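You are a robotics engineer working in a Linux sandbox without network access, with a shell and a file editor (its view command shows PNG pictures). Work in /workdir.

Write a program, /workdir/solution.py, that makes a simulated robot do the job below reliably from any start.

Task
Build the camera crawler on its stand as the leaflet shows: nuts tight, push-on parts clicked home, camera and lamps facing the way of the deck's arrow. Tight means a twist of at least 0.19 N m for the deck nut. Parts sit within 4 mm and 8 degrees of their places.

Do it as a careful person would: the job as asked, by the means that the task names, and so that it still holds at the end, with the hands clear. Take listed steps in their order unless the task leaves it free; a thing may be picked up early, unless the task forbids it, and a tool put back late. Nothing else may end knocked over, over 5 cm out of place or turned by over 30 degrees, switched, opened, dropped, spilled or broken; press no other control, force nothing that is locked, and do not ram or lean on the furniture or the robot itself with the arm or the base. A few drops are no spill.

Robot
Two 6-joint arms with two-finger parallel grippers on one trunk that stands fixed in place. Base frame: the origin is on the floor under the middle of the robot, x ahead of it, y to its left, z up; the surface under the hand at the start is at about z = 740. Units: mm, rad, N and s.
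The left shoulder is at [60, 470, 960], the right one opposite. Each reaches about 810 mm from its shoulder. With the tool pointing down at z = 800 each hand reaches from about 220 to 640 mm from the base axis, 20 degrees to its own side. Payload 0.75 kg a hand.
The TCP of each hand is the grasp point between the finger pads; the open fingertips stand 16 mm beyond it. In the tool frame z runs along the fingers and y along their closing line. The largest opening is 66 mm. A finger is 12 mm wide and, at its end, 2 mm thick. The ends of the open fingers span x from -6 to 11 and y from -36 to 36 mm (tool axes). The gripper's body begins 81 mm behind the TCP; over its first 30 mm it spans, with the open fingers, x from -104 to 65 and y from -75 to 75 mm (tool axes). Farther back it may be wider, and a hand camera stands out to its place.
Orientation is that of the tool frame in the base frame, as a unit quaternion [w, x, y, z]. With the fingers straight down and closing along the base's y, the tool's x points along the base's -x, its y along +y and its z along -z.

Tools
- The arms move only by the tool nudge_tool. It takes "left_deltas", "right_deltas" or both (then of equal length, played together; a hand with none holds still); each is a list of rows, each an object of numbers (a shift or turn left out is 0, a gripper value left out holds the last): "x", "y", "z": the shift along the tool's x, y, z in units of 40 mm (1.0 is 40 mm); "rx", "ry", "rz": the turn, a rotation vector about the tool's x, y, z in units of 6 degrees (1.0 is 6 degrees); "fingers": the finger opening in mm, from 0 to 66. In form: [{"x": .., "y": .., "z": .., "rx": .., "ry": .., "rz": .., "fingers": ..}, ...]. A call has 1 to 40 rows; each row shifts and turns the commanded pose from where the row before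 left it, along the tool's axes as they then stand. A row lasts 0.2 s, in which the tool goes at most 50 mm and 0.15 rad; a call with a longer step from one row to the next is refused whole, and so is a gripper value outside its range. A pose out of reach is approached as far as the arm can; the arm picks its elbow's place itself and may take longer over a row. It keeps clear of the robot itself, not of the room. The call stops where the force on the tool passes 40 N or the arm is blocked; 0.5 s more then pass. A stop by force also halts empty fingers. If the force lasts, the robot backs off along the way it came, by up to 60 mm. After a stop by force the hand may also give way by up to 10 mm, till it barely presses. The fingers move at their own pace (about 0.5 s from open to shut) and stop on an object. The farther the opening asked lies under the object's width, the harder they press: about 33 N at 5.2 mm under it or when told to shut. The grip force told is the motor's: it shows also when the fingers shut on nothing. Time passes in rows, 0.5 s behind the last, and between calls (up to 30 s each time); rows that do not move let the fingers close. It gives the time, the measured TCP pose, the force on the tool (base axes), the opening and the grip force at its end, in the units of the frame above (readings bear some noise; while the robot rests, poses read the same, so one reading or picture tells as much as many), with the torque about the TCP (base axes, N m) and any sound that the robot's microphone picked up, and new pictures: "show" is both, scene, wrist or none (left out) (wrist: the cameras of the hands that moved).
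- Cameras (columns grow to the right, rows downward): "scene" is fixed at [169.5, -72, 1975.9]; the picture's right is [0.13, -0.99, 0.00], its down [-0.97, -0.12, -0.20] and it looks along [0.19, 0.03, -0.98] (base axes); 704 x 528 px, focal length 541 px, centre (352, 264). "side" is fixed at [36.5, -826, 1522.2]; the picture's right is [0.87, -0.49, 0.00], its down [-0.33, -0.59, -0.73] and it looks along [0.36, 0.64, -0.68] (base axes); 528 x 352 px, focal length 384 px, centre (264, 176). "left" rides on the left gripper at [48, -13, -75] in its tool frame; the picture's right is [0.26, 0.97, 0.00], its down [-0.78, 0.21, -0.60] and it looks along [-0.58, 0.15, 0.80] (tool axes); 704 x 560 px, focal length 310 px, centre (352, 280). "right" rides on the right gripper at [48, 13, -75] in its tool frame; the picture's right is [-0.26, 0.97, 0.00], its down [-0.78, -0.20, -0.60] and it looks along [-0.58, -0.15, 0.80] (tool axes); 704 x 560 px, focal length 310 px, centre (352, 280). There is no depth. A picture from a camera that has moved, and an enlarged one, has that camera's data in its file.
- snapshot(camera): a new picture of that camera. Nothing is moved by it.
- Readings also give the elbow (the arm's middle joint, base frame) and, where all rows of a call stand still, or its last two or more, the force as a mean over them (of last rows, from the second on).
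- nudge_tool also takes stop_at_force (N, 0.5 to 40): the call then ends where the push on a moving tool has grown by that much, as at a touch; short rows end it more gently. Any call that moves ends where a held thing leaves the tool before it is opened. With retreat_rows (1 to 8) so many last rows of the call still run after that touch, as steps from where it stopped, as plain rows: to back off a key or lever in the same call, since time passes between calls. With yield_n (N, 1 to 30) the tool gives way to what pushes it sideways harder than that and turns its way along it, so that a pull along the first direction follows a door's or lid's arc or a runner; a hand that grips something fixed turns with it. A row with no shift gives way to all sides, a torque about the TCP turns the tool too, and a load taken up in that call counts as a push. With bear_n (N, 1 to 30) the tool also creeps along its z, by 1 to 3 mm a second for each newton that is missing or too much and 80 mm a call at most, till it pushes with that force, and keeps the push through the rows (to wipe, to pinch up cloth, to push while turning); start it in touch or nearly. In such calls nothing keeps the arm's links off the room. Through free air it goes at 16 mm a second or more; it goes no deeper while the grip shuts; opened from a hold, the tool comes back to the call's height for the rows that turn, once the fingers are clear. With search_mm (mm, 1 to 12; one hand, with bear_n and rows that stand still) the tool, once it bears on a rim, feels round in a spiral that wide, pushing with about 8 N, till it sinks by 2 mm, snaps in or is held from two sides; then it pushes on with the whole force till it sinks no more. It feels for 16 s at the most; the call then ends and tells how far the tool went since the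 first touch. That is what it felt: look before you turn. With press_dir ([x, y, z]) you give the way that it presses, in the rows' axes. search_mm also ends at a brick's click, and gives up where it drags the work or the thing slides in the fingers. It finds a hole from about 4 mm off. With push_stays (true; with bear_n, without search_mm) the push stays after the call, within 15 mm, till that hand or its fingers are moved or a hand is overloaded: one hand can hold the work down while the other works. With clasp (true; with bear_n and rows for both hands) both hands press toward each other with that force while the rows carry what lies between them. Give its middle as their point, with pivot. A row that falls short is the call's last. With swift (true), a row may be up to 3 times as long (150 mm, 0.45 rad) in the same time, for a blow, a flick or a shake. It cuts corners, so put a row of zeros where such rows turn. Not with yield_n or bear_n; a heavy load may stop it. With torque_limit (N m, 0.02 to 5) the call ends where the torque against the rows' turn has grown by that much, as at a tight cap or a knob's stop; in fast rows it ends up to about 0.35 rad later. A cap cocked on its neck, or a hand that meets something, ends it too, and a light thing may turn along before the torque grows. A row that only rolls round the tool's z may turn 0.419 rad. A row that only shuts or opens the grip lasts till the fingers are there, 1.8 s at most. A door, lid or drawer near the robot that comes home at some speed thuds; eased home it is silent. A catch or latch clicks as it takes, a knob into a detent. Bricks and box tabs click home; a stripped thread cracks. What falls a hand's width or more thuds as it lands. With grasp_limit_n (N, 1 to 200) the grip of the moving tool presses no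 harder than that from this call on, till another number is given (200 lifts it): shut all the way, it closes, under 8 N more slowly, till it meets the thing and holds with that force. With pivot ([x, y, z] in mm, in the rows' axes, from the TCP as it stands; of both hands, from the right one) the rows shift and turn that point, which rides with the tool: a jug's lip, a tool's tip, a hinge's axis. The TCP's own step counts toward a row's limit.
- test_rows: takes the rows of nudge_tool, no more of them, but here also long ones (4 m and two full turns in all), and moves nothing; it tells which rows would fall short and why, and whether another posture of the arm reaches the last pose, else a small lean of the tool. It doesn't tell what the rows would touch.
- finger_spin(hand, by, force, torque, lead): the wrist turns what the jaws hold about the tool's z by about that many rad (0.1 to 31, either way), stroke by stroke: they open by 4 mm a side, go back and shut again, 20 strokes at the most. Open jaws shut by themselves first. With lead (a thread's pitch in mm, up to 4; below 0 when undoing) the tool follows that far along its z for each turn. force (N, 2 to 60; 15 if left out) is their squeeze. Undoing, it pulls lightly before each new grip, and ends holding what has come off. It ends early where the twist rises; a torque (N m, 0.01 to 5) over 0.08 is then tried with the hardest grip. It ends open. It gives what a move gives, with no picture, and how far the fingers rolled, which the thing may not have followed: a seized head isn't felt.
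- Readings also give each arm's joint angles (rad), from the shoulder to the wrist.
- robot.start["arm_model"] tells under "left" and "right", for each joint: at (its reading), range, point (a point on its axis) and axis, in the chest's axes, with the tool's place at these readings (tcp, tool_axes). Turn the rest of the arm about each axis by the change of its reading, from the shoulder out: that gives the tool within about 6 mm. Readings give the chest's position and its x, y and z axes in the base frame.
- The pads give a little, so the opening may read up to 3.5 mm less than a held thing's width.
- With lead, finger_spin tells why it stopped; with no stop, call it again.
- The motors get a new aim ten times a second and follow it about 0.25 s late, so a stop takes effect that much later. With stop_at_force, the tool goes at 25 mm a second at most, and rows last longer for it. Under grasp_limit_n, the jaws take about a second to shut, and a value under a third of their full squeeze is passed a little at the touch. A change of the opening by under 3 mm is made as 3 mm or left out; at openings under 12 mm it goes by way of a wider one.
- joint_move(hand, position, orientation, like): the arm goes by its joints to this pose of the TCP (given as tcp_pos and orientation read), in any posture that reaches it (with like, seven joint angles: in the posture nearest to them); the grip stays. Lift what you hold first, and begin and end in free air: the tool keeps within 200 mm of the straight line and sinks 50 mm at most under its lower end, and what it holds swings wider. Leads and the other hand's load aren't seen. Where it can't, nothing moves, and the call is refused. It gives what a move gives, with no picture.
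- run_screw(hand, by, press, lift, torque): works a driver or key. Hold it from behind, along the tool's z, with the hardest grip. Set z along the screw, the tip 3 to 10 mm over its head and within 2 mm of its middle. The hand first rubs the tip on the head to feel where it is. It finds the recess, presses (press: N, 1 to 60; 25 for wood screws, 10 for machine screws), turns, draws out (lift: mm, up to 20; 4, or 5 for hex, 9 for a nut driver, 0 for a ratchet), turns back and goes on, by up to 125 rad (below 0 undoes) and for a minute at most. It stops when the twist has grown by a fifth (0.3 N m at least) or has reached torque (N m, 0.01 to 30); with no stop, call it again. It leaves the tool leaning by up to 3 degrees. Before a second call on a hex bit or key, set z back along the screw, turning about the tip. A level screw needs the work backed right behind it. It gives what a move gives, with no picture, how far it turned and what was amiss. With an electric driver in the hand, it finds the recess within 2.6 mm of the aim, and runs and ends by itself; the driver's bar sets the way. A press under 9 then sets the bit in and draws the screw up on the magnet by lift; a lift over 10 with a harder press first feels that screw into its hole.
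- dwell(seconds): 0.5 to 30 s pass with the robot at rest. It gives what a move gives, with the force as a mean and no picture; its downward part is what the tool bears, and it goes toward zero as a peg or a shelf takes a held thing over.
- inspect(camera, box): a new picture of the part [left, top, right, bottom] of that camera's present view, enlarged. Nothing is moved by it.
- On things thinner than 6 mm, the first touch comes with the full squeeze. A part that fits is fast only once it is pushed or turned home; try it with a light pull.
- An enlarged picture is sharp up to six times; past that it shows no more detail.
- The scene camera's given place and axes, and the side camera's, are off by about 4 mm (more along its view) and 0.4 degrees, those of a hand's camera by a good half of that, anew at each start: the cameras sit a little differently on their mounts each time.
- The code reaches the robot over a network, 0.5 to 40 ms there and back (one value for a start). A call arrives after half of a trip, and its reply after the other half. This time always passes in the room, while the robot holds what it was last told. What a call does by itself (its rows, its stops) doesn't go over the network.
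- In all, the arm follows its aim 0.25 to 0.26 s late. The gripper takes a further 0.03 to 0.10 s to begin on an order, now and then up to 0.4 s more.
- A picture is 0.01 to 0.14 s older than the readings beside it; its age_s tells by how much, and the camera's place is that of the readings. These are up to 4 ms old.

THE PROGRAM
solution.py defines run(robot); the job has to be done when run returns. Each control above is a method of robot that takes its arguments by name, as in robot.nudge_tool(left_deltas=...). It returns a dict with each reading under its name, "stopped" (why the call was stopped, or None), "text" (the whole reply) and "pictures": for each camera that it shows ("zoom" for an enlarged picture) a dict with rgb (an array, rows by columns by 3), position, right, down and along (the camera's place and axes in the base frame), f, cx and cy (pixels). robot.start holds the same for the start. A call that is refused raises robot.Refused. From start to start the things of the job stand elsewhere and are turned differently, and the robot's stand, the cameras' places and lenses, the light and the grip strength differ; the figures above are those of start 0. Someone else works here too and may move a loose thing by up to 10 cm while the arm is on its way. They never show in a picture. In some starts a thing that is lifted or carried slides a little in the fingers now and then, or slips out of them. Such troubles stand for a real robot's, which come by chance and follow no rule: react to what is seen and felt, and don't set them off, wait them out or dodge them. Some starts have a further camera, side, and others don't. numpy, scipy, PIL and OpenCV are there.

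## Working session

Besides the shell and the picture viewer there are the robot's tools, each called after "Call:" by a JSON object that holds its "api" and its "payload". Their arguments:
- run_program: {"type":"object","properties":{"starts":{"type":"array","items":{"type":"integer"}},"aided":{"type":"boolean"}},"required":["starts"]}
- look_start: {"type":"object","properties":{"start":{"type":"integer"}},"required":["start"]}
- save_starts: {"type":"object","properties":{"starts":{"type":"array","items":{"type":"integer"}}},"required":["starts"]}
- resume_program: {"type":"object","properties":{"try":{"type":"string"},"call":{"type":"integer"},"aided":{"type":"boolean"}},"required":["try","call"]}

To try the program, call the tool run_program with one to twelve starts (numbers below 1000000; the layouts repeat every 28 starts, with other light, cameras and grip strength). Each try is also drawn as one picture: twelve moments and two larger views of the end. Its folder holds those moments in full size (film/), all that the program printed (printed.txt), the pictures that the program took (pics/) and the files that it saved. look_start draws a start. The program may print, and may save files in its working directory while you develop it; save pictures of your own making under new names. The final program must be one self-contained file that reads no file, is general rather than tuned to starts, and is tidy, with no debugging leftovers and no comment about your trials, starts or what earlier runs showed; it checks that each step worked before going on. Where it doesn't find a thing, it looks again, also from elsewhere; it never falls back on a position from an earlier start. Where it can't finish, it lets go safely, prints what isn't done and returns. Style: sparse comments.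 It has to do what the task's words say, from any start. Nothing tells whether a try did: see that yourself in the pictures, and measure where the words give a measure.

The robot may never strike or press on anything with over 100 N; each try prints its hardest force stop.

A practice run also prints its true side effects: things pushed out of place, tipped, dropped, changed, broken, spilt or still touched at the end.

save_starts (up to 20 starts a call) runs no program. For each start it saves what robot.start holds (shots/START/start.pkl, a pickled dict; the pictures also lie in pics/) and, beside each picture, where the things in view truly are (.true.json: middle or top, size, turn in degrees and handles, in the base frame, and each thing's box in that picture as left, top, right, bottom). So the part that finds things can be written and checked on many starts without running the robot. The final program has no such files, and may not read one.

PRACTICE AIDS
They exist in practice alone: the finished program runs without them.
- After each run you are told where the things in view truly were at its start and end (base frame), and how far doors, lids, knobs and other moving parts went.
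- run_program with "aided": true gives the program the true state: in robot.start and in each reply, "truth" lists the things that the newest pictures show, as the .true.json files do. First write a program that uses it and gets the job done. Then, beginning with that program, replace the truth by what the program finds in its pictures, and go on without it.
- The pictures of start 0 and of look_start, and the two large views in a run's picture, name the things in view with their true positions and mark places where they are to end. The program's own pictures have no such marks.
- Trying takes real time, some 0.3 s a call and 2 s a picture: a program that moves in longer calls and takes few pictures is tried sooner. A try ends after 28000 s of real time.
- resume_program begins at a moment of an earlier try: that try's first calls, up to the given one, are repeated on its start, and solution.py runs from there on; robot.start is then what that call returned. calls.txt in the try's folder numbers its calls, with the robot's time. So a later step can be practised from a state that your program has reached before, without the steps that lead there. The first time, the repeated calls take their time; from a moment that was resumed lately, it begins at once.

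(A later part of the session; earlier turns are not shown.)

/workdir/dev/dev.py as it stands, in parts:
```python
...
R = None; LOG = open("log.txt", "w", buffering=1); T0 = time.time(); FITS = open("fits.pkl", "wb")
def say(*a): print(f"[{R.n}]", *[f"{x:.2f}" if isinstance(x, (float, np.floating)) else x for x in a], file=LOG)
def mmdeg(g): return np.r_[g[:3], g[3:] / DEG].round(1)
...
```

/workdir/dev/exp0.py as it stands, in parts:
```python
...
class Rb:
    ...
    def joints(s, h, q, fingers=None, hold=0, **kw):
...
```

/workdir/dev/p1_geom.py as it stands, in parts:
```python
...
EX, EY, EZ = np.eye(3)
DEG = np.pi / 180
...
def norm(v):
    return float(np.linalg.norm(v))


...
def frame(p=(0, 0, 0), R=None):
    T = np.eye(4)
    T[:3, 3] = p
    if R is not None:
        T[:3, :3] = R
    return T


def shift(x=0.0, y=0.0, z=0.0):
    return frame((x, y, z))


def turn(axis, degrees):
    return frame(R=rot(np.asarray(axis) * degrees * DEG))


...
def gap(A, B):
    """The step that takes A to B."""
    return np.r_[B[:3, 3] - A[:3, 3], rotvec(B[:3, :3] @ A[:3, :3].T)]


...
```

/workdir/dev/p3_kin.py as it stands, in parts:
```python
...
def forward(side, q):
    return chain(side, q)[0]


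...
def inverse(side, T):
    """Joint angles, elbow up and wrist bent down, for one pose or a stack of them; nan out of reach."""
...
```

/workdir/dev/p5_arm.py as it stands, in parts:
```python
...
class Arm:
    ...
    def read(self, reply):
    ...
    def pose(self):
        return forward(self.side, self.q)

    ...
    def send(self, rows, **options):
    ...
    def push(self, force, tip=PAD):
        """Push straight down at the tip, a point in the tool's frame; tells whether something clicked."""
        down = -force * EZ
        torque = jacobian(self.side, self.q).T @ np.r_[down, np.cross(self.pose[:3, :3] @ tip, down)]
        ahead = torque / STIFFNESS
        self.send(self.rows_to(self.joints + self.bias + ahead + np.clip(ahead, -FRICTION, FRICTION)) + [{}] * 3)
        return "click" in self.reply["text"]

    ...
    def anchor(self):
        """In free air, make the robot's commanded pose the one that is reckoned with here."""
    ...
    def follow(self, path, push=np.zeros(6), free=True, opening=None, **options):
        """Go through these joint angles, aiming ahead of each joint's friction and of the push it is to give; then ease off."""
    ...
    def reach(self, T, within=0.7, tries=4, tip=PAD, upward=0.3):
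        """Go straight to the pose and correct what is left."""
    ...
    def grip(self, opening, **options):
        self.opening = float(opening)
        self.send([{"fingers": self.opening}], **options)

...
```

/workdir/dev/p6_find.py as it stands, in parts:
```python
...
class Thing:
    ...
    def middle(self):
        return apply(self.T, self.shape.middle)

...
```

```bash
cd /workdir; cat dev/dev.py dev/mk.sh; cat dev/p3_kin.py; cat dev/show.py
```

```text
# ---------------------------------------------------------------- dev harness
import pickle, time, traceback, os, json
np.set_printoptions(precision=2, suppress=True, linewidth=220)
class Counted:
    def __init__(s, robot, n=0): s.truth = None; s.r, s.n, s.start, s.Refused, s.clock = robot, n, robot.start, robot.Refused, 0
    def __getattr__(s, name):
        def call(**kw):
            s.n += 1; r = getattr(s.r, name)(**kw); s.clock = r.get("clock", s.clock); s.truth = r.get("truth") or s.truth
            odd = [l for l in r["text"].split("\n") if l and not l.startswith(("left_", "right_", "chest", "clock", "stops so far", "picture", "Picture", "truth")) and "joints allow" not in l]
            if odd and name not in ("inspect", "snapshot"): say("TEXT", name, " | ".join(odd).replace("(the readings are from after the stop)", "").replace("; the commanded pose is now the measured one", " CMD=MEAS")[:600])
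            return r
        return call
R = None; LOG = open("log.txt", "w", buffering=1); T0 = time.time(); FITS = open("fits.pkl", "wb")
def say(*a): print(f"[{R.n}]", *[f"{x:.2f}" if isinstance(x, (float, np.floating)) else x for x in a], file=LOG)
def mmdeg(g): return np.r_[g[:3], g[3:] / DEG].round(1)
class Pk(pickle.Pickler):
    def persistent_id(s, o):
        if o is R: return ("robot", 0)
        if isinstance(o, Kind): return ("kind", KINDS.index(o))
        if isinstance(o, Shape): return ("shape", [k.shape for k in KINDS].index(o)) if any(k.shape is o for k in KINDS) else ("finger", round(2 * np.abs(o.lo[0][1] + 0.5)) if False else round(2 * (-o.hi[0][1] + 0.5)))
        if isinstance(o, type) and o.__name__ in ("Thing", "Seat", "Arm", "Job", "View", "Fit"): return ("cls", o.__name__)
class Un(pickle.Unpickler):
    def persistent_load(s, p):
        a, b = p
        return R if a == "robot" else KINDS[b] if a == "kind" else KINDS[b].shape if a == "shape" else finger_shape(b) if a == "finger" else globals()[b]
def trace(what, *a):
    if what == "nudge":
        arm = a[0]; say("  nudge", arm.side[0], a[1], a[2] or "", arm.pose[:3, 3].round(1), "F", arm.force, "w", arm.width, "bias", (arm.bias * 1e3).round(0)) if VERBOSE else None
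    elif what == "fit":
        tag, view, thing, found = a[:4]
        say("fit", tag, thing.kind.name, found.score, round(found.count), mmdeg(a[4] if len(a) > 4 else gap(thing.T, found.T)), "at", found.T[:3, 3].round(1), thing.votes.round(1) if len(thing.votes) > 1 else "")
        Pk(FITS).dump(dict(n=R.n, tag=tag, kind=thing.kind, before=thing.T, found=found, T=view.T, f=view.f, centre=view.centre, others=JOB.around(view, thing if thing is not JOB.station else JOB.stand),
                           jpg=cv2.imencode(".jpg", view.rgb if view.rgb.shape[1] < 800 else view.rgb[:8, :8], [1, 95])[1])); FITS.flush()
    elif what == "checkpoint":
        a[0].arms[0].reply = a[0].arms[1].reply = None
        for t in a[0].loose + a[0].seats: t.relief = None
        with open(f"ck{R.n}.pkl", "wb") as f: Pk(f).dump(a[0])
        say("CHECKPOINT", sum(s.filled for s in a[0].seats), f"clock {R.clock:.1f} real {time.time() - T0:.0f} cpu {time.process_time():.0f}")
    elif what == "survey": say("survey", [(t.kind.name[:4], t.middle.round().tolist()) for t in a[1].loose])
    elif what == "reach": say("  reach", a[0], mmdeg(a[1])) if VERBOSE else None
    elif what == "lower": say("  lower", a[0], mmdeg(a[1]), a[2])
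    elif what == "drag": say("  drag", mmdeg(a[0]), *a[1:])
    elif what == "pinch": say("pinch", a[0], a[1], mmdeg(a[2]))
    elif what == "hover": a[0].hover = a[1:3]; trace("checkpoint", a[0])
    elif what == "truth":
        if "truth" in R.start:
            t = R.snapshot(camera="scene").get("truth", [])
            t = t["things"] if isinstance(t, dict) else t
            say("truth", [(x["name"].split()[-1], *x["centre"][:2], x["yaw"], x["tilt"], x["foot_top_z"]) for x in t if "centre" in x and (norm(np.array(x["centre"])[:2] - a[0].middle[:2]) < 12 and x["name"] in NAME and NAME[x["name"]] is a[0].kind or "chassis" in x["name"] or "stand" in x["name"])], "model", a[0].middle.round(1), round(heading(a[0].T)))
    elif what == "relative":
        if R.truth:
            t = R.truth["things"] if isinstance(R.truth, dict) else R.truth
            near = lambda thing: min([np.array(x["centre"]) - thing.middle for x in t if NAME.get(x["name"]) is thing.kind], key=norm, default=None)
            e1, e2 = near(a[0]), near(a[1].base)
            if e1 is not None and e2 is not None: say("RELERR", a[0].kind.name, (e1 - e2).round(1), "tool", ((e1 - e2) @ next(x for x in JOB.arms if x.load).pose[:3, :3]).round(1), "base", e2.round(1))
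    elif what == "station": say("station", a[0][:2, 3], heading(a[0]), a[1], a[2])
    else: say(what, *a)
NAME={'work stand':STAND,'crawler chassis':CHASSIS,'crawler deck':DECK,'drive wheel unit':WHEEL,'battery pack':BATTERY,'crawler bumper':BUMPER,'radio receiver':RECEIVER,'mast camera':CAMERA,'deck nut':NUT,'roll bar':BAR}
VERBOSE = False; RESUME = None; EXPERIMENT = None
def run(robot):
    global R, JOB
    global RESUME
    if RESUME and not RESUME[1]:
        cks = [(abs(float(l.split("clock ")[1].split()[0]) - robot.start["clock"]), int(l[1:l.index("]")])) for l in open(f"/workdir/runs/{RESUME[0]}/log.txt") if "CHECKPOINT" in l]
        RESUME = RESUME[0], min(cks)[1]
    R = Counted(robot, RESUME[1] if RESUME else 0)
    try:
        JOB = Un(open(f"/workdir/runs/{RESUME[0]}/ck{RESUME[1]}.pkl", "rb")).load() if RESUME else Job(R)
        for a in JOB.arms: a.adrift = getattr(a, 'adrift', False)
        if RESUME and RESUME[0] < '031' and JOB.station and not JOB.seats[0].filled: JOB.plan_for(JOB.station.T)
        (EXPERIMENT or Job.build)(JOB)
    except Exception:
        say(traceback.format_exc()); print(traceback.format_exc()[-600:])
    print("calls", R.n, f"real {time.time() - T0:.0f} cpu {time.process_time():.0f}", "filled", sum(s.filled for s in JOB.seats))
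#!/bin/bash
# mk.sh [try call] [experiment.py] : dev build of solution.py
cd /workdir/dev; (echo 'import os; os.environ["OMP_NUM_THREADS"] = os.environ["OPENBLAS_NUM_THREADS"] = "1"'; cat p[1-9]_*.py dev.py; echo 'cv2.setNumThreads(1)') > ../solution.py
if [ -n "$2" ]; then echo "RESUME = ('$1', $2)" >> ../solution.py; shift 2; fi
if [ -n "$1" ]; then cat $1 >> ../solution.py; fi
python3 -m py_compile ../solution.py


# ---------------------------------------------------------------- kinematics

SIDES = {"left": 1, "right": -1}
UPPER, ELBOW_BEND, FOREARM, HAND = 305.85, 0.19595, 300.0, 199.7
LOWEST = np.array([-3.05, -1.81, 0.035, -3.05, -1.83, -3.05])
HIGHEST = np.array([3.05, 1.22, 3.1, 3.05, 2.19, 3.05])


def shoulder(side):
    return np.array([60.0, 470.0 * SIDES[side], 960.0])


def chain(side, q):
    """The tool's pose and each joint's point and axis; all joints count as the right arm's do."""
    R1 = rot(EZ * q[0])
    elbow = shoulder(side) + R1 @ rot(EY * (q[1] + ELBOW_BEND))[:, 2] * UPPER
    R3 = R1 @ rot(EY * (q[1] + q[2]))
    wrist = elbow + R3[:, 2] * FOREARM
    R5 = R3 @ rot(EZ * q[3]) @ rot(EY * q[4])
    points = np.array([shoulder(side), shoulder(side), elbow, wrist, wrist, wrist])
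    axes = np.array([EZ, R1[:, 1], R1[:, 1], R3[:, 2], R5[:, 1], R5[:, 2]])
    return frame(wrist + R5[:, 2] * HAND, R5 @ rot(EZ * q[5])), points, axes


def forward(side, q):
    return chain(side, q)[0]


def jacobian(side, q):
    T, points, axes = chain(side, q)
    return np.c_[np.cross(axes, T[:3, 3] - points), axes].T


def inverse(side, T):
    """Joint angles, elbow up and wrist bent down, for one pose or a stack of them; nan out of reach."""
    w = T[..., :3, 3] - HAND * T[..., :3, 2] - shoulder(side)
    flat, d = np.hypot(w[..., 0], w[..., 1]), np.linalg.norm(w, axis=-1)
    c = (d ** 2 - UPPER ** 2 - FOREARM ** 2) / (2 * UPPER * FOREARM)
    bend = np.arccos(np.where(np.abs(c) < 1, c, np.nan))
    q0 = np.arctan2(w[..., 1], w[..., 0])
    q1 = np.arctan2(flat, w[..., 2]) - np.arctan2(FOREARM * np.sin(bend), UPPER + FOREARM * np.cos(bend)) - ELBOW_BEND
    q2 = bend + ELBOW_BEND
    s0, c0, s, c = np.sin(q0), np.cos(q0), np.sin(q1 + q2), np.cos(q1 + q2)
    back = np.stack([np.stack(r, -1) for r in ((c0 * c, s0 * c, -s), (-s0, c0, 0 * s), (c0 * s, s0 * s, c))], -2)
    W = back @ T[..., :3, :3]
    return np.stack([q0, q1, q2, np.arctan2(W[..., 1, 2], W[..., 0, 2]), np.arccos(np.clip(W[..., 2, 2], -1, 1)),
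                     np.arctan2(W[..., 2, 1], -W[..., 2, 0])], -1)


def row_between(A, B):
    step = inv(A) @ B
    return dict(zip(("x", "y", "z", "rx", "ry", "rz"), map(float, np.r_[step[:3, 3] / 40, rotvec(step) / (6 * DEG)])))
# show.py run [tags] [from] [to] [size] [cols]: overlay of the logged fits
from lib import *
R=None; src=open('/workdir/dev/dev.py').read(); exec(src[src.index('class Un'):src.index('def trace')])
def fits(run):
    f=open(glob.glob(f'/workdir/runs/{run}*/fits.pkl')[0],'rb'); out=[]
    while True:
        try: d=Un(f).load()
        except EOFError: return out
        d['view']=View(cv2.imdecode(d['jpg'],1),d['f'],*d['centre'],d['T']); out.append(d)
if __name__=='__main__':
    a=sys.argv[1:]+[None]*6; tags=(a[1] or 'all').split(','); lo,hi=int(a[2] or 0),int(a[3] or 99999); size=int(a[4] or 330); ims=[]
    for d in fits(a[0]):
        if ('all' in tags or d['tag'] in tags) and lo<=d['n']<=hi and d['view'].size[0]>8:
            ims.append(draw(d['view'],d['kind'].shape,d['found'].T,d['others'],pad=40,size=size,text=f"{d['n']} {d['tag']} {d['found'].score:.2f} {d['found'].count:.0f}"))
    print(len(ims)); save(tile(ims[:40],int(a[5] or 1500//size)))
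```

```bash
cd /workdir; awk '/^\[(83[7-9]|8[4-9][0-9]|9[0-9][0-9]|1[0-9][0-9][0-9])\]/' runs/031_start12/log.txt | grep -E "say|TEXT|trouble|CHECKP|RELERR|truth" | cut -c1-170 | head -90
```

```text
[837] CHECKPOINT 14 clock 1718.0 real 689 cpu 45
[837] say hover lamp [-0.2  0.7 13.4  0.3  0.1  0.1] F [4.2 7.4 0.6] w 22.80 t 1718
[838] say down 7 lamp [-0.5  0.1  8.3  0.2 -0.1 -0. ] F [-3.6 -8.8 -0.3] w 22.80 t 1719
[839] say down 3 lamp [-0.2  0.9  8.2  0.6 -0.3 -0. ] F [2.5 2.6 5.8] w 22.80 t 1721
[840] TEXT nudge_tool the right tool went since the first touch: [0.5, 0.1, -0.1]
[840] say felt lamp [ 1.2  2.5  8.1  2.  -1.  -0.1] F [ 6.3 11.3 10.3] w 22.80 t 1738
[841] say down 3 lamp [-0.9 -0.3  8.4  0.3  0.   0.3] F [-3.6 -6.3  1.9] w 22.80 t 1739
[842] say seen lamp [-0.9 -0.2  8.5  0.5  0.   0.4] F [-3.6 -6.3  1.9] w 22.80 t 1739
[851] CHECKPOINT 14 clock 1750.6 real 714 cpu 46
[851] say hover lamp [-0.7 -0.6 11.1  0.2  0.3 -0. ] F [ 5.4 10.7  0.2] w 22.80 t 1751
[852] say down 6 lamp [ 1.   0.2  8.4  0.2 -0.4 -0. ] F [-0.6 -0.4  1.4] w 22.80 t 1752
[853] say down 3 lamp [ 1.   0.7  8.4  0.3 -0.4  0.1] F [-2.7 -4.9  2.1] w 22.80 t 1753
[854] TEXT nudge_tool the right tool went since the first touch: [0.9, 0.2, -0.1]
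[854] say felt lamp [ 2.8  2.5  8.3  1.6 -0.7 -0.7] F [ 5.5  9.6 11.1] w 22.80 t 1771
[855] say down 3 lamp [ 2.4  2.   8.5  0.8 -0.7  0.4] F [-2.9 -5.6  0.7] w 22.80 t 1772
[856] say seen lamp [ 2.3  2.1  8.7  1.1 -0.7  0.5] F [-2.9 -5.6  0.7] w 22.80 t 1772
[865] CHECKPOINT 14 clock 1783.1 real 738 cpu 47
[865] say hover lamp [ 0.   0.  14.1 -0.2  0.6  0. ] F [-5.  -7.8 -1. ] w 22.80 t 1783
[866] say down 7 lamp [ 1.9  1.3  8.4  0.6 -0.2  0.1] F [ 6.9 11.8  5.6] w 22.80 t 1784
[867] say down 3 lamp [ 2.   1.4  8.4  0.9 -0.5  0.1] F [-1.3 -3.6  3.7] w 22.80 t 1786
[868] TEXT nudge_tool the right tool went since the first touch: [0.7, 0.3, -0.1]
[868] say felt lamp [ 3.5  3.3  8.3  1.9 -0.7  0.1] F [ 2.2  8.1 11.9] w 22.80 t 1803
[869] say down 3 lamp [ 3.5  2.6  8.5  1.  -0.4 -0.6] F [ -6.2 -11.4   1.6] w 22.80 t 1804
[870] say seen lamp [ 3.6  2.6  8.5  1.2 -0.5 -0.5] F [ -6.2 -11.4   1.6] w 22.80 t 1804
[872] say pushed 8 lamp [ 3.7  1.   8.2  0.2  0.2 -0.7] F [-4.3 -9.4  3.7] w 22.80 t 1808
[873] say pushed 14 lamp [ 3.7  1.1  7.8  0.2  0.2 -0.8] F [-1.   0.8 19. ] w 22.80 t 1809
[874] say pushed 20 lamp [ 3.8  1.5  7.7  0.4  0.2 -0.9] F [-3.6 -4.6 22.8] w 22.80 t 1810
[880] say anchor [-0.1  1.3  4.1  0.4  0.1 -0.1] [  0. -17. -30.   4.   9.   4.]
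[883] truth [('stand', 396.0, -32.0, 167.0, 0, [740.0, 796.0]), ('chassis', 396.0, -32.0, 167.0, 0, [786.0, 847.0])] model [328.4  15.5 850.9] 166
[883] CHECKPOINT 15 clock 1819.1 real 766 cpu 48
[907] CHECKPOINT 15 clock 1852.6 real 782 cpu 50
[907] say hover antenna [-0.3 -0.4 13.1 -0.1  0.1  0.1] F [-0.1 -0.9 -1.3] w 11.60 t 1853
[908] say down 8 antenna [-0.2  0.7  8.3  0.2  0.   0.1] F [-4.  -4.8 -0.7] w 11.60 t 1854
[909] say down 3 antenna [ 1.1  0.6  2.6  0.2 -0.3 -0. ] F [8.7 8.9 1. ] w 11.60 t 1855
[910] say down -1 antenna [ 0.8 -0.2 -0.4  0.2 -0.2 -0.1] F [-1.6 -2.1  1.6] w 11.60 t 1857
[911] say seen antenna [ 0.3 -0.5 -0.8  0.2  0.8 -0.3] F [-1.6 -2.1  1.6] w 11.60 t 1857
[912] say pushed 8 antenna [ 0.3 -0.7 -1.2  0.2  0.8 -0.3] F [ 4.7  3.5 12.9] w 11.60 t 1858
[913] TEXT nudge_tool heard: snap
[913] say pushed 14 antenna [-0.  -1.5 -3.   0.   1.  -0.3] F [-5.2 -4.8 16.1] w 11.60 t 1860
[914] say pushed 20 antenna [ 0.2 -2.3 -4.6  0.   1.  -0.4] F [ 5.3  3.9 23.3] w 11.60 t 1861
[922] truth [('stand', 396.0, -32.0, 167.0, 0, [740.0, 796.0]), ('chassis', 396.0, -33.0, 167.0, 0, [786.0, 847.0])] model [472.  -90.4 878.2] 166
[922] CHECKPOINT 16 clock 1869.6 real 795 cpu 50
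[945] CHECKPOINT 16 clock 1904.9 real 811 cpu 52
[945] say hover antenna [-0.1  0.3 13.6  0.8 -0.6 -0.1] F [-1.3 -1.7 -0.7] w 11.60 t 1905
[946] say down 8 antenna [ 1.5  1.9 10.6  0.2 -0.3  0. ] F [-1.3 -0.2  2.4] w 11.60 t 1906
[947] TEXT nudge_tool the right tool went since the first touch: [-0.3, -4.5, -1.6]
[947] say felt antenna [ 2.7 -0.4  7.3  2.  -1.2  0.9] F [ 4.   7.2 12.1] w 11.60 t 1924
[948] say down 2 antenna [ 2.4 -0.6  7.8  0.3 -0.3 -0.2] F [-7.3 -4.6  7. ] w 11.60 t 1925
[949] say seen antenna [ 2.8  2.2  7.8  7.5 -1.4 -0.8] F [-7.3 -4.6  7. ] w 11.60 t 1925
[950] say pushed 8 antenna [ 3.   2.2  7.6  7.5 -1.5 -0.7] F [-8.7 -4.5 13.8] w 11.60 t 1926
[951] say pushed 14 antenna [ 3.3  1.6  6.1  7.4 -1.8 -0.9] F [ 3.9  7.  22.4] w 11.60 t 1928
[952] say pushed 20 antenna [ 3.6  0.7  5.2  7.4 -1.7 -0.8] F [ 0.3  4.  26.5] w 11.60 t 1929
[958] say anchor [-2.8  3.4  4.2  0.2  0.1  0.4] [ 12. -21. -37.   9.  16.   3.]
[961] truth [('stand', 396.0, -32.0, 167.0, 0, [740.0, 796.0]), ('chassis', 397.0, -33.0, 167.0, 0, [786.0, 847.0])] model [490.3 -18.5 878.1] 166
[961] CHECKPOINT 17 clock 1939.3 real 840 cpu 53
[982] RELERR roll bar [ 0.4 -0.   1.6] tool [-0.4  0.1 -1.6] base [-1.6  0.2  1.1]
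[986] CHECKPOINT 17 clock 1976.8 real 858 cpu 54
[986] say hover roll bar [-1.  -0.9 10.6 -0.  -0.  -0. ] F [-0.4 -0.5 -1.7] w 8.50 t 1977
[987] say down 5 roll bar [ 1.5  3.5  5.9  0.9 -0.5 -0.1] F [5.6 6.1 4.9] w 8.50 t 1978
[988] say down 1 roll bar [ 1.8  3.7  5.7  1.  -0.7 -0.1] F [-2.8 -4.1  4.9] w 8.50 t 1980
[989] TEXT nudge_tool the right tool went since the first touch: [-2.1, -5.4, -19.6] | stopped in row 5 (right hand): it sank and bears again, or is held from two sides C
[989] say felt roll bar [ -0.6  -1.8 -14.3   0.4  -0.4   0.3] F [2.4 3.7 2.4] w 5.60 t 1992
[990] say seen roll bar [ -1.2  -0.4 -11.6   0.9  -1.3   1.8] F [2.4 3.7 2.4] w 5.60 t 1992
[991] say pushed 8 roll bar [ -0.9   0.3 -11.7   1.1  -1.5   1.8] F [6.4 7.4 8.3] w 5.60 t 1993
[992] say pushed 14 roll bar [ -1.8  -2.7 -12.    0.7  -1.3   1.8] F [-3.8 -4.   6.8] w 5.60 t 1994
[993] say pushed 20 roll bar [ -1.9  -3.3 -12.4   0.7  -1.3   1.8] F [ 3.4  4.5 16.5] w 5.50 t 1996
[999] say anchor [-0.4 -0.2 -3.3 -0.1  0.   0.1] [  1. -11.   4.   0.  -5.   3.]
[1002] truth [('stand', 396.0, -32.0, 167.0, 0, [740.0, 796.0]), ('chassis', 397.0, -33.0, 167.0, 0, [786.0, 847.0]), ('bar', 388.0, -72.0, -14.0, 0, [834.0, 933.0])] mod
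[1002] CHECKPOINT 18 clock 2004.2 real 881 cpu 55
[1021] RELERR roll bar [ 2.5 -0.4  0.5] tool [ 2.4 -0.2  0.9] base [-3.6  1.2  1.1]
[1025] CHECKPOINT 18 clock 2039.5 real 903 cpu 56
[1025] say hover roll bar [-0.4  0.   9.8  0.6 -0.3 -0.1] F [-1.9 -5.6 -1.9] w 8.50 t 2040
[1026] say down 5 roll bar [ 2.6  2.3  7.3  0.7 -0.6  0.1] F [5.2 9.4 5.4] w 8.50 t 2041
[1027] TEXT nudge_tool the right tool went since the first touch: [-0.6, -5.7, -4.3]
[1027] say felt roll bar [ 3.9 -1.5  3.   1.4 -1.6  0.4] F [ -5.8 -11.3   7.2] w 8.30 t 2058
[1028] say down -1 roll bar [ 3.1  4.8  2.9  1.1 -0.6  0. ] F [-2.6 -5.   3.4] w 8.10 t 2059
[1029] say seen roll bar [-7.   9.9  3.5  4.1  5.6  3. ] F [-2.6 -5.   3.4] w 8.10 t 2059
[1030] say pushed 8 roll bar [-7.2 10.3  3.4  4.1  5.7  2.9] F [-3.3 -9.2  9.4] w 8.10 t 2061
[1031] say pushed 14 roll bar [-10.2   7.7  -4.6   3.6   6.9   2.4] F [-1.1 -4.9 12.6] w 5.20 t 2062
[1032] say pushed 20 roll bar [-13.3   6.2 -14.2   3.2   7.9   2.2] F [-0.2 -2.1 18.3] w 2.90 t 2063
[1038] say anchor [ 0.3 -2.   1.5 -0.4 -0.2 -0.3] [  3. -21. -20. -13.   8.  -6.]
[1041] truth [('stand', 396.0, -32.0, 167.0, 0, [740.0, 796.0]), ('chassis', 396.0, -33.0, 167.0, 0, [786.0, 847.0])] model [409.1   4.6 881.4] 166
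[1041] CHECKPOINT 19 clock 2072.5 real 935 cpu 56
```

```bash
cd /workdir; ls runs/031_start12 | head -30; ls runs/031_start12/film; ls dev/pics | head -40; awk '/^\[(5[6-9][0-9]|6[0-2][0-9])\]/' runs/031_start12/log.txt | grep -E "say|TEXT|trouble|CHECKP|truth" | cut -c1-260
```

```text
calls.txt
ck1002.pkl
ck1025.pkl
ck1041.pkl
ck238.pkl
ck251.pkl
ck271.pkl
ck283.pkl
ck305.pkl
ck318.pkl
ck342.pkl
ck354.pkl
ck376.pkl
ck400.pkl
ck413.pkl
ck438.pkl
ck449.pkl
ck469.pkl
ck479.pkl
ck501.pkl
ck511.pkl
ck538.pkl
ck550.pkl
ck572.pkl
ck575.pkl
ck587.pkl
ck613.pkl
ck617.pkl
ck627.pkl
ck654.pkl
00_432s.png
01_529s.png
02_599s.png
03_727s.png
04_801s.png
05_936s.png
06_1089s.png
07_1321s.png
08_1415s.png
09_1705s.png
10_1870s.png
11_2073s.png
[572] CHECKPOINT 9 clock 978.6 real 267 cpu 27
[572] say hover deck nut [-0.2 -0.2 16.7  0.   0.2  0. ] F [0.4 0.2 0.1] w 22.10 t 979
[573] say down 10 deck nut [ 0.4  0.  13.1  0.2 -0.1  0. ] F [1.  0.5 3.9] w 22.10 t 980
[574] TEXT nudge_tool the right tool went since the first touch: [-2.0, 0.1, -10.1] | stopped in row 5 (right hand): it sank and bears again, or is held from two sides CMD=MEAS
[574] say felt deck nut [-0.5  1.7  2.6  2.1 -1.1 -0.2] F [0.4 0.7 0.2] w 22.10 t 998
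[575] say seen deck nut [-0.5  1.6  5.   1.2 -0.1 -1.3] F [0.4 0.7 0.2] w 22.10 t 998
[575] CHECKPOINT 9 clock 997.5 real 283 cpu 28
[576] TEXT finger_spin fingers rolled: 3.334 | strokes: 5
[576] say spun deck nut [  1.8   2.9  13.4  -2.7  -6.4 176.4] F [-1.9 -2.7  1.7] w 65.70 t 1089
[577] TEXT finger_spin fingers rolled: 0.052 | strokes: 3
[577] say spun deck nut [  2.6   3.8  10.3  -2.   -6.3 176.2] F [-0.1  0.9  3.4] w 65.50 t 1156
[578] TEXT finger_spin fingers rolled: 0.052 | strokes: 3
[578] say spun deck nut [ -2.4   7.2   5.7   0.6  -5.3 176.1] F [-2.6  0.8  2.1] w 65.70 t 1223
[584] say anchor [-1.5  0.8 -0.7  0.2  0.4  0. ] [  8. -13.  -3.   8.   1.   5.]
[587] truth [('stand', 396.0, -32.0, 167.0, 0, [740.0, 796.0]), ('chassis', 397.0, -33.0, 168.0, 0, [786.0, 847.0]), ('nut', 348.0, -22.0, -101.0, 0, [839.0, 864.0])] model [350.6 -22.8 846.6] 167
[587] CHECKPOINT 10 clock 1236.5 real 381 cpu 28
[613] CHECKPOINT 10 clock 1272.4 real 403 cpu 31
[613] say hover deck nut [-0.2 -0.2 16.4 -0.1  0.3  0.1] F [-3.7 -3.1 -1.2] w 22.20 t 1272
[614] say down 10 deck nut [-1.3 -0.4  7.1 -0.2  0.3  0.2] F [-0.4 -0.1 -0.3] w 22.10 t 1274
[615] say down 3 deck nut [-0.8  0.3  6.   0.2 -0.2 -0. ] F [4.2 4.6 3.1] w 22.10 t 1276
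[616] TEXT nudge_tool the right tool went since the first touch: [-0.1, -0.8, -0.6]
[616] say felt deck nut [-0.   0.9  5.1  2.5 -1.6  1.5] F [-6.9 -1.3  5.9] w 22.10 t 1293
[617] say seen deck nut [-0.4  0.1  5.4  0.7 -0.3  0.4] F [-6.9 -1.3  5.9] w 22.10 t 1293
[617] CHECKPOINT 10 clock 1292.9 real 422 cpu 32
[618] TEXT finger_spin fingers rolled: 2.67 | strokes: 5 | stopped: the arm has no room for the strokes
[618] say spun deck nut [  -0.4    2.3    4.4    3.8    6.8 -176.5] F [5.4 7.3 2.1] w 24.20 t 1321
[624] say anchor [-0.1  0.  -1.1  0.  -0.1  0.1] [  5. -18.  -1.  -2.  -3.   2.]
[627] truth [('stand', 396.0, -32.0, 167.0, 0, [740.0, 796.0]), ('chassis', 396.0, -33.0, 167.0, 0, [786.0, 847.0]), ('nut', 445.0, -44.0, -34.0, 0, [840.0, 865.0])] model [447.9 -44.4 846.5] 167
[627] CHECKPOINT 11 clock 1333.8 real 445 cpu 32ls: cannot access 'dev/pics': No such file or directory
```

```bash
cd /workdir; grep -nE "^(57[5-8]|61[78])\b" runs/031_start12/calls.txt | cut -c1-300; sed -n 1,3p runs/031_start12/calls.txt | cut -c1-200; ls; ls pics | head -50; cat runs/031_start12/printed.txt | tail -30 | cut -c1-250
```

```text
575:575 997.5 s inspect
576:576 1089.3 s finger_spin
577:577 1155.8 s finger_spin
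578:578 1222.9 s finger_spin
617:617 1292.9 s inspect
618:618 1320.6 s finger_spin
1 2.9 s nudge_tool
2 5.7 s nudge_tool
3 5.7 s snapshot
__pycache__
dev
pics
runs
shots
solution.py
start0
tab.py
lay0.png
lay1.png
lay2.png
lay3.png
lay4.png
lay5.png
lay6.png
leaf.png
m.png
m2.png
calls 1041 real 935 cpu 56 filled 19
```

View /workdir/pics/leaf.png

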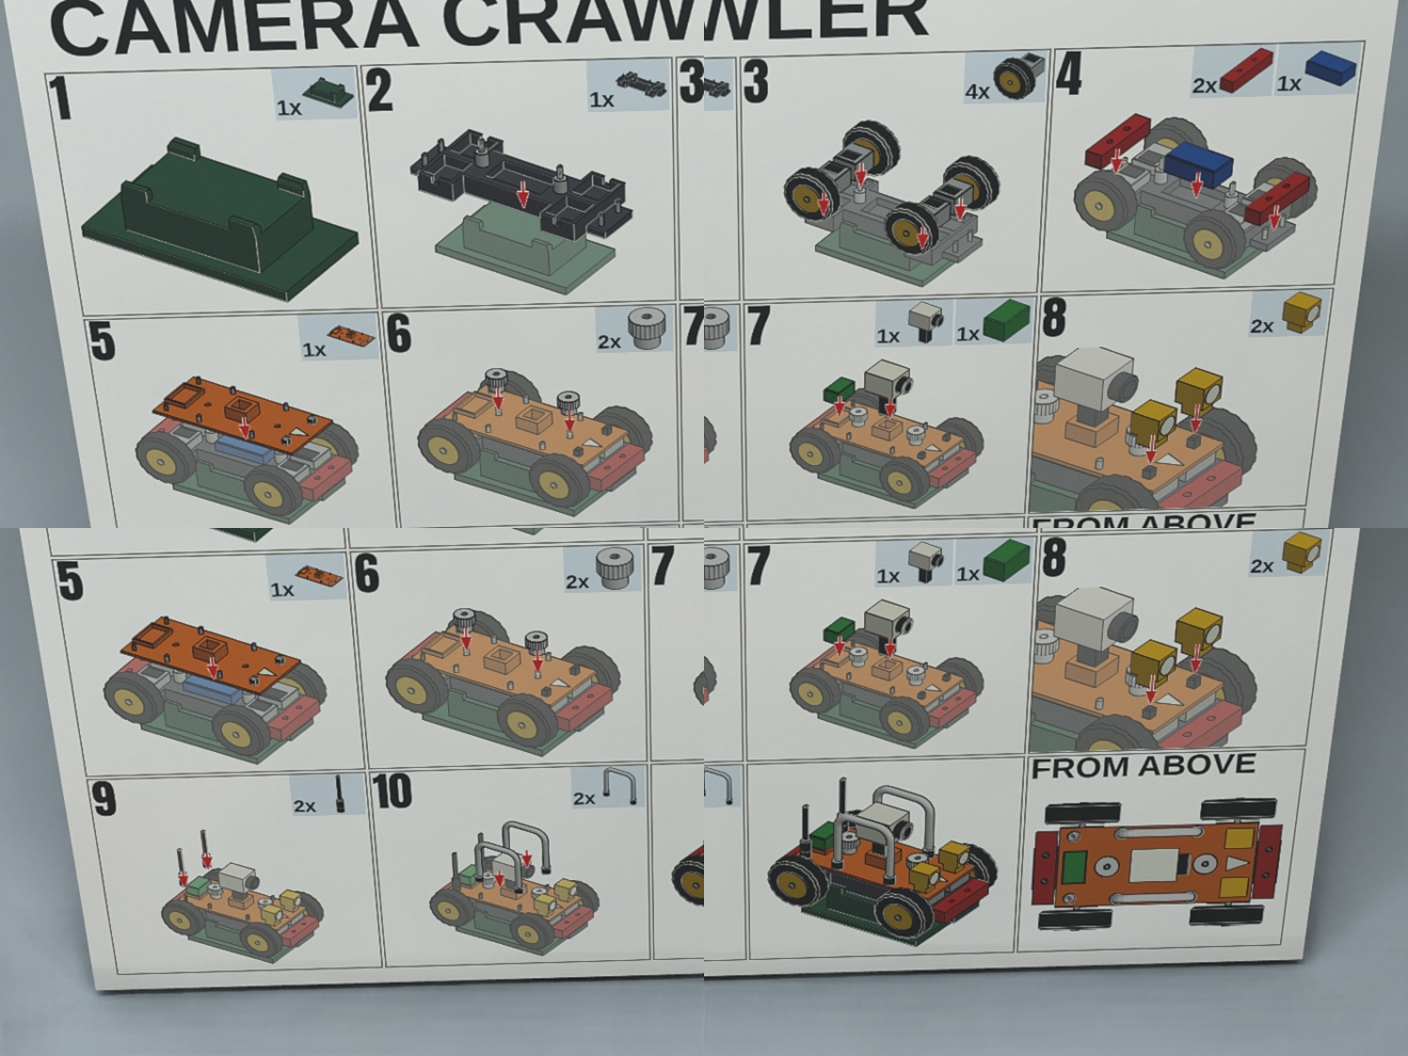

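```bash
cd /workdir/dev; sed -i 's/return "click" in self.reply\["text"\]/return "snap" in self.reply["text"]/' p5_arm.py
cat > x1.py <<'EOF'
def nut_truth(seat):
    t = R.snapshot(camera="scene").get("truth", [])
    t = t["things"] if isinstance(t, dict) else t
    return [(x["name"].split()[-1], *x["centre"][:2], x["yaw"], x["tilt"], x["foot_top_z"]) for x in t if "centre" in x and (norm(np.array(x["centre"])[:2] - seat.middle[:2]) < 12 and "nut" in x["name"] or "deck" == x["name"].split()[-1])]
def EXPERIMENT(job):
    seat, twin = job.hover
    arm = next(a for a in job.arms if a.load)
    def tw(): return float(np.array(arm.reply[arm.side + "_wrist_torque"]) @ arm.pose[:3, 2])
    arm.send([{}])
    say("q", arm.q, "hold", mmdeg(gap(np.eye(4), arm.hold @ turn(EY, 180))), nut_truth(seat))
    tip = (arm.hold)[:3, 3]
    def axis_pose(h, roll):
        T = seat.T @ shift(z=h + 18) @ turn(EY, 180) @ shift(z=-9)
        q = inverse(arm.side, T); q[5] = roll
        return q
    h = 5.0
    for stroke in range(6):
        arm.grip(34)
        arm.follow([axis_pose(h, arm.q[5]), axis_pose(h, -2.7)])
        arm.reach(forward(arm.side, axis_pose(h, -2.7)), 0.6, 2)
        say("regrip", mmdeg(gap(forward(arm.side, axis_pose(h, -2.7)), arm.pose)), nut_truth(seat))
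        arm.grip(0)
        for k in range(6):
            before = arm.q[5]
            r = R.nudge_tool(**{arm.side + "_deltas": [{"rz": 0.3 / (6 * DEG), "z": 0.05 / 40}] * 3}, torque_limit=0.3)
            arm.read(r); arm.aim[5] += 0.9
            say("roll", arm.q[5], "tw", tw(), "w", arm.width, "F", arm.force, "off", mmdeg(gap(forward(arm.side, axis_pose(h, arm.q[5])), arm.pose)), r["stopped"], f"t {R.clock:.0f}")
            if r["stopped"]: break
        arm.aim = arm.joints.copy(); 
        say("stroke", stroke, nut_truth(seat))
        if r["stopped"]: break
        arm.grip(34); arm.adrift = True; arm.anchor()
        h = max(h - 1, 0)
EOF
./mk.sh 031_start12 575 x1.py
```

```text
(no output)
```

Call:
{"api": "resume_program", "payload": {"try": "031_start12", "call": 575, "aided": true}}

```text
start 12: the program ran to its end; ended at 1131 s after 96 calls; force stops 0; side effects: none; picture: runs/032_start12/film.png
truly, at the start (base frame, mm): work stand middle [515.0, 44.0, 768.0], turned 174.0 degrees; crawler chassis middle [512.0, 469.0, 779.0], turned -111.0 degrees; drive wheel unit middle [479.0, -151.0, 787.0], turned -90.0 degrees; drive wheel unit middle [479.0, -239.0, 787.0], turned -90.0 degrees; drive wheel unit middle [569.0, -151.0, 787.0], turned -90.0 degrees; drive wheel unit middle [569.0, -239.0, 787.0], turned -90.0 degrees; battery pack middle [356.0, 345.0, 762.0], turned -98.0 degrees; crawler bumper middle [325.0, 56.0, 750.0], turned 95.0 degrees; crawler bumper middle [660.0, -437.0, 750.0], turned 85.0 degrees; crawler deck middle [500.0, 257.0, 769.0], turned -13.0 degrees; roll bar middle [467.0, -313.0, 799.0], turned 0.0 degrees; roll bar middle [467.0, -359.0, 799.0], turned 0.0 degrees; radio receiver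 middle [352.0, 168.0, 752.0], turned -91.0 degrees; mast camera middle [360.0, -429.0, 759.0], turned -162.0 degrees; deck nut middle [313.0, 5.0, 752.0], turned 124.0 degrees; deck nut middle [388.0, -311.0, 761.0], turned 70.0 degrees
truly, at the end (base frame, mm): work stand middle [396.0, -32.0, 768.0], turned 167.0 degrees; crawler chassis middle [396.0, -33.0, 816.0], turned 168.0 degrees; drive wheel unit middle [329.0, 24.0, 810.0], turned 168.0 degrees; drive wheel unit middle [463.0, -89.0, 810.0], turned -13.0 degrees; drive wheel unit middle [480.0, -10.0, 810.0], turned 167.0 degrees; drive wheel unit middle [311.0, -56.0, 810.0], turned -12.0 degrees; battery pack middle [395.0, -33.0, 813.0], turned -13.0 degrees; crawler bumper middle [285.0, -9.0, 806.0], turned -14.0 degrees; crawler bumper middle [505.0, -57.0, 806.0], turned 167.0 degrees; crawler deck middle [396.0, -34.0, 841.0], turned 168.0 degrees; roll bar middle [467.0, -313.0, 799.0], turned 0.0 degrees; roll bar middle [467.0, -359.0, 799.0], turned 0.0 degrees; radio receiver middle [352.0, 168.0, 752.0], turned -91.0 degrees; mast camera middle [360.0, -429.0, 759.0], turned -162.0 degrees; deck nut middle [333.0, -155.0, 761.0], turned 112.0 degrees; deck nut middle [347.0, -22.0, 847.0], turned 70.0 degrees
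calls 671 real 306 cpu 1 filled 9
```

```bash
cd /workdir; cut -c1-230 runs/032*/log.txt | head -70
```

```text
[577] q [ 1.    0.69  1.18  0.01  1.22 -0.11] hold [   0.6   -0.1   24.6   -2.8   -0.7 -177.7] [('deck', 397.0, -34.0, 168.0, 0, [830.0, 852.0]), ('nut', 348.0, -22.0, 131.0, 0, [840.0, 865.0])]
[583] regrip [ 0.2  0.9  0.7  0.2 -0.1  0.3] [('deck', 397.0, -34.0, 168.0, 0, [830.0, 852.0]), ('nut', 348.0, -22.0, 131.0, 0, [840.0, 865.0])]
[585] roll -1.81 tw -0.06 w 22.20 F [ 2.7  2.7 -0.3] off [ 1.7 -0.1  0.8  0.  -0.2 -0.1] None t 1011
[586] roll -0.91 tw -0.14 w 22.20 F [1.  0.6 3. ] off [-0.  -1.3  0.6 -0.3  0.   0. ] None t 1012
[587] roll -0.01 tw -0.13 w 22.20 F [-6.2 -9.8  0.4] off [-2.9 -0.7  0.5 -0.4  0.3  0.2] None t 1013
[588] roll 0.89 tw -0.10 w 22.20 F [ 0.2  1.2 -0.3] off [-4.3  1.4  0.4 -0.1  0.2  0.4] None t 1014
[589] roll 1.79 tw -0.10 w 22.20 F [1.3 3.1 0. ] off [-3.6  2.7  0.3  0.2  0.   0.4] None t 1015
[590] roll 2.69 tw -0.15 w 22.20 F [3.3 5.1 0.3] off [-1.3  3.3  0.3  0.5 -0.4  0.4] None t 1016
[591] stroke 0 [('deck', 397.0, -34.0, 168.0, 0, [830.0, 852.0]), ('nut', 347.0, -22.0, -168.0, 0, [839.0, 864.0])]
[593] say anchor [-0.1 -0.9 -2.2 -0.1 -0.1 -0. ] [ 0. -5.  0.  2. -1.  3.]
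[599] regrip [-0.7 -0.7 -4.  -0.2  0.1 -0.1] [('deck', 397.0, -34.0, 168.0, 0, [830.0, 852.0]), ('nut', 347.0, -22.0, -168.0, 0, [839.0, 864.0])]
[601] roll -1.81 tw -0.11 w 22.20 F [-3.1 -5.2  0.5] off [-1.7  0.3 -4.2 -0.   0.1  0.1] None t 1034
[602] roll -0.91 tw -0.11 w 22.20 F [ 0.  -0.1 -0.1] off [-1.8  0.2 -4.4 -0.1  0.1  0.1] None t 1035
[603] roll -0.01 tw -0.17 w 22.10 F [ 0.3 -1.7  0.3] off [-1.9  0.2 -4.5 -0.1  0.2  0.1] None t 1036
[604] roll 0.89 tw -0.09 w 22.10 F [1.8 4.3 1.6] off [-1.9  0.6 -4.9 -0.1  0.1  0.2] None t 1038
[605] roll 1.79 tw -0.13 w 22.10 F [-2.2 -2.2  0.1] off [-1.9  0.6 -5.  -0.1  0.2  0.1] None t 1039
[606] roll 2.69 tw -0.11 w 22.10 F [-2.4 -3.9 -0.5] off [-1.8  0.7 -5.1 -0.1  0.2  0.1] None t 1040
[607] stroke 1 [('deck', 397.0, -34.0, 168.0, 0, [830.0, 852.0]), ('nut', 347.0, -22.0, -118.0, 0, [838.0, 863.0])]
[609] say anchor [ 0.4  0.9  0.4  0.2 -0.1 -0. ] [  0. -14.  -8.   0.  -1.  -1.]
[615] regrip [-0.2 -1.  -1.5 -0.5 -0.1  0.1] [('deck', 397.0, -34.0, 168.0, 0, [830.0, 852.0]), ('nut', 347.0, -22.0, -118.0, 0, [838.0, 863.0])]
[617] roll -1.81 tw -0.10 w 22.40 F [-0.3 -0.4 -0.8] off [-1.2  0.3 -1.7 -0.4 -0.   0.3] None t 1058
[618] roll -0.91 tw -0.10 w 22.40 F [-0.2  0.3 -0.2] off [-1.6 -0.2 -1.9 -0.4  0.1  0.2] None t 1059
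[619] roll -0.01 tw -0.11 w 22.40 F [-1.8 -0.3  0.3] off [-2.5 -0.2 -1.9 -0.4  0.2  0.2] None t 1060
[620] roll 0.89 tw -0.09 w 22.40 F [-2.8 -2.7  0.2] off [-3.1  0.8 -1.9 -0.2  0.3  0.2] None t 1061
[621] roll 1.79 tw -0.09 w 22.40 F [-2.5 -3.  -0.4] off [-3.1  1.1 -2.  -0.2  0.2  0.3] None t 1062
[622] roll 2.69 tw -0.10 w 22.20 F [ 0.5 -0.1 -1.1] off [-2.1  1.6 -2.3 -0.1  0.   0.3] None t 1063
[623] stroke 2 [('deck', 396.0, -34.0, 168.0, 0, [830.0, 852.0]), ('nut', 347.0, -22.0, -71.0, 0, [837.0, 862.0])]
[625] say anchor [ 0.8  0.9 -0.   0.2 -0.1 -0. ] [ -0. -18.  -8.   0.  -0.   0.]
[630] regrip [-0.1  0.2 -0.7  0.1  0.1 -0.1] [('deck', 396.0, -34.0, 168.0, 0, [830.0, 852.0]), ('nut', 347.0, -22.0, -71.0, 0, [837.0, 862.0])]
[632] roll -1.81 tw -0.13 w 22.50 F [-1.4 -2.7 -0.1] off [-0.2 -0.  -0.9 -0.1 -0.1  0.1] None t 1079
[633] roll -0.91 tw -0.12 w 22.50 F [0.9 2.1 1.5] off [-0.9 -0.1 -0.8 -0.2  0.2  0. ] None t 1080
[634] roll -0.01 tw -0.12 w 22.50 F [-4.6 -5.2  1.3] off [-2.9 -0.2 -1.2 -0.2  0.3  0.1] None t 1081
[635] roll 0.89 tw -0.07 w 22.40 F [-3.8 -4.4  0.1] off [-3.8  1.3 -1.   0.   0.5  0.1] None t 1082
[636] roll 1.78 tw -0.10 w 22.50 F [ 0.3  1.7 -0.4] off [-3.8  2.8 -1.5  0.4  0.3  0.2] None t 1084
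[637] roll 2.68 tw -0.14 w 22.40 F [1.3 3.2 0.3] off [-2.3  2.7 -1.4  0.4 -0.   0.2] None t 1085
[638] stroke 3 [('deck', 396.0, -34.0, 168.0, 0, [830.0, 852.0]), ('nut', 347.0, -22.0, -22.0, 0, [837.0, 862.0])]
[640] say anchor [ 0.8  0.3 -0.   0.1 -0.2 -0. ] [ -0. -18.  -9.  -1.  -3.   0.]
[646] regrip [ 0.2  0.2 -1.2 -0.   0.1  0.3] [('deck', 396.0, -34.0, 168.0, 0, [830.0, 852.0]), ('nut', 347.0, -22.0, -23.0, 0, [837.0, 862.0])]
[648] roll -1.82 tw -0.12 w 22.80 F [-3.3 -6.8 -0.8] off [ 0.1  0.1 -1.3  0.   0.3 -0.1] None t 1102
[649] roll -0.92 tw -0.11 w 22.60 F [-5.9 -8.6  0.4] off [-0.5 -0.9 -1.4 -0.4  0.5 -0.1] None t 1103
[650] roll -0.02 tw -0.15 w 22.60 F [-4.  -5.  -0.7] off [-2.8 -1.1 -1.7 -0.3  0.9 -0.2] None t 1104
[651] roll 0.87 tw -0.17 w 22.50 F [-2.6 -1.6  0.2] off [-4.4  1.1 -1.9 -0.2  0.8  0.1] None t 1105
[652] roll 1.78 tw -0.08 w 22.40 F [0.7 2.9 0.9] off [-3.9  2.  -1.8  0.1  0.7  0.1] None t 1106
[653] roll 2.68 tw -0.14 w 22.40 F [ 0.3  2.3 -0.4] off [-1.9  3.1 -2.   0.4  0.1  0.1] None t 1108
[654] stroke 4 [('deck', 397.0, -34.0, 168.0, 0, [830.0, 852.0]), ('nut', 347.0, -22.0, 23.0, 0, [836.0, 861.0])]
[656] say anchor [-0.8 -0.5  0.2 -0.1  0.2 -0.2] [  0. -22. -11.   1.   5.   3.]
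[661] regrip [ 0.1  0.1  1.   0.  -0.2 -0.1] [('deck', 397.0, -34.0, 168.0, 0, [830.0, 852.0]), ('nut', 347.0, -22.0, 23.0, 0, [836.0, 861.0])]
[663] roll -1.81 tw -0.14 w 23.10 F [ 0.3  0.2 -0.9] off [-0.5  0.1  0.9 -0.1 -0.1  0.1] None t 1123
[664] roll -0.91 tw -0.11 w 23.10 F [ 1.6  2.7 -0.4] off [-1.3 -0.1  0.7 -0.2  0.   0.1] None t 1124
[665] roll -0.01 tw -0.15 w 23.10 F [4.1 6.8 1.9] off [-2.6  0.2  0.7 -0.3  0.1  0.3] None t 1126
[666] roll 0.89 tw -0.12 w 23.10 F [1.  2.9 0.4] off [-3.7  1.   0.5 -0.2  0.1  0.4] None t 1127
[667] roll 1.79 tw -0.11 w 22.80 F [ 0.7  0.4 -0.6] off [-3.8  2.3  0.4 -0.1 -0.   0.5] None t 1128
[668] roll 2.69 tw -0.12 w 22.80 F [ 0.2  1.  -0.2] off [-2.3  2.7  0.5  0.3 -0.3  0.4] None t 1129
[669] stroke 5 [('deck', 396.0, -34.0, 168.0, 0, [830.0, 852.0]), ('nut', 347.0, -22.0, 70.0, 0, [835.0, 860.0])]
[671] say anchor [-0.8 -0.3 -0.1 -0.1  0.2 -0.2] [ -0. -21. -11.   2.   2.  -7.]
```

```bash
cd /workdir/dev
cat > x1.py <<'EOF'
def nut_truth(seat):
    t = R.snapshot(camera="scene").get("truth", [])
    t = t["things"] if isinstance(t, dict) else t
    return [(x["name"].split()[-1], *x["centre"][:2], x["yaw"], x["tilt"], x["foot_top_z"]) for x in t if "centre" in x and (norm(np.array(x["centre"])[:2] - seat.middle[:2]) < 12 and "nut" in x["name"] or "deck" == x["name"].split()[-1])]
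def EXPERIMENT(job):
    seat, twin = job.hover
    arm = next(a for a in job.arms if a.load)
    def tw(): return float(np.array(arm.reply[arm.side + "_wrist_torque"]) @ arm.pose[:3, 2])
    arm.send([{}])
    centre = seat.T[:3, 3].copy()
    def axis_pose(h, roll):
        T = frame(centre) @ shift(z=h + 18) @ turn(EY, 180) @ shift(z=-9)
        q = inverse(arm.side, T); q[5] = roll
        return q
    def roll(a, n, **o):
        r = R.nudge_tool(**{arm.side + "_deltas": [{"rz": a / n / (6 * DEG), "z": a / n / 6.28 / 40}] * n}, **o)
        arm.read(r); return r["stopped"]
    h = 5.0
    for stroke in range(8):
        arm.grip(34); arm.adrift = True; arm.anchor()
        arm.follow([axis_pose(h, arm.q[5]), axis_pose(h, -2.7)])
        arm.reach(forward(arm.side, axis_pose(h, -2.7)), 0.6, 2)
        arm.grip(0)
        if stroke < 6:
            p = [arm.pose[:3, 3]]
            for a in (2.25, 0.89, 2.26):
                roll(a, int(a / 0.3) + 1); p.append(arm.pose[:3, 3])
            centre[:2] = np.mean([p[0], p[2], p[1], p[3]], 0)[:2]
            say("stroke", stroke, centre - seat.T[:3, 3], np.ptp(p, axis=0), tw(), nut_truth(seat))
        else:
            out = []
            for k in range(36):
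                roll(0.15, 2); out.append(f"{-tw():.2f}")
                if -tw() > 0.2: say("twist", k, arm.q[5], tw(), arm.width, nut_truth(seat))
            say(" ".join(out))
        arm.aim = arm.joints.copy()
        h = max(h - 0.86, 0)
EOF
./mk.sh 031_start12 575 x1.py
```

```text
(no output)
```

Call:
{"api": "resume_program", "payload": {"try": "031_start12", "call": 575, "aided": true}}

```text
start 12: the program ran to its end; ended at 1211 s after 165 calls; force stops 0; side effects: crawler nut is still touched; picture: runs/033_start12/film.png
truly, at the start (base frame, mm): work stand middle [515.0, 44.0, 768.0], turned 174.0 degrees; crawler chassis middle [512.0, 469.0, 779.0], turned -111.0 degrees; drive wheel unit middle [479.0, -151.0, 787.0], turned -90.0 degrees; drive wheel unit middle [479.0, -239.0, 787.0], turned -90.0 degrees; drive wheel unit middle [569.0, -151.0, 787.0], turned -90.0 degrees; drive wheel unit middle [569.0, -239.0, 787.0], turned -90.0 degrees; battery pack middle [356.0, 345.0, 762.0], turned -98.0 degrees; crawler bumper middle [325.0, 56.0, 750.0], turned 95.0 degrees; crawler bumper middle [660.0, -437.0, 750.0], turned 85.0 degrees; crawler deck middle [500.0, 257.0, 769.0], turned -13.0 degrees; roll bar middle [467.0, -313.0, 799.0], turned 0.0 degrees; roll bar middle [467.0, -359.0, 799.0], turned 0.0 degrees; radio receiver middle [352.0, 168.0, 752.0], turned -91.0 degrees; mast camera middle [360.0, -429.0, 759.0], turned -162.0 degrees; deck nut middle [313.0, 5.0, 752.0], turned 124.0 degrees; deck nut middle [388.0, -311.0, 761.0], turned 70.0 degrees
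truly, at the end (base frame, mm): work stand middle [396.0, -32.0, 768.0], turned 167.0 degrees; crawler chassis middle [398.0, -26.0, 822.0], turned 167.0 degrees; drive wheel unit middle [331.0, 29.0, 807.0], turned 167.0 degrees; drive wheel unit middle [465.0, -83.0, 824.0], turned -13.0 degrees; drive wheel unit middle [482.0, -5.0, 807.0], turned 167.0 degrees; drive wheel unit middle [313.0, -49.0, 824.0], turned -13.0 degrees; crawler bumper middle [288.0, -4.0, 812.0], turned -13.0 degrees; crawler bumper middle [508.0, -53.0, 812.0], turned 168.0 degrees; crawler deck middle [400.0, -22.0, 846.0], turned 167.0 degrees; roll bar middle [467.0, -313.0, 799.0], turned 0.0 degrees; roll bar middle [467.0, -359.0, 799.0], turned 0.0 degrees; radio receiver middle [352.0, 168.0, 752.0], turned -91.0 degrees; mast camera middle [360.0, -429.0, 759.0], turned -162.0 degrees; deck nut middle [333.0, -155.0, 761.0], turned 112.0 degrees; deck nut middle [351.0, -9.0, 851.0], turned 101.0 degrees; head lamp middle [527.0, -443.0, 752.0], turned 30.0 degrees
calls 740 real 131 cpu 2 filled 9
```

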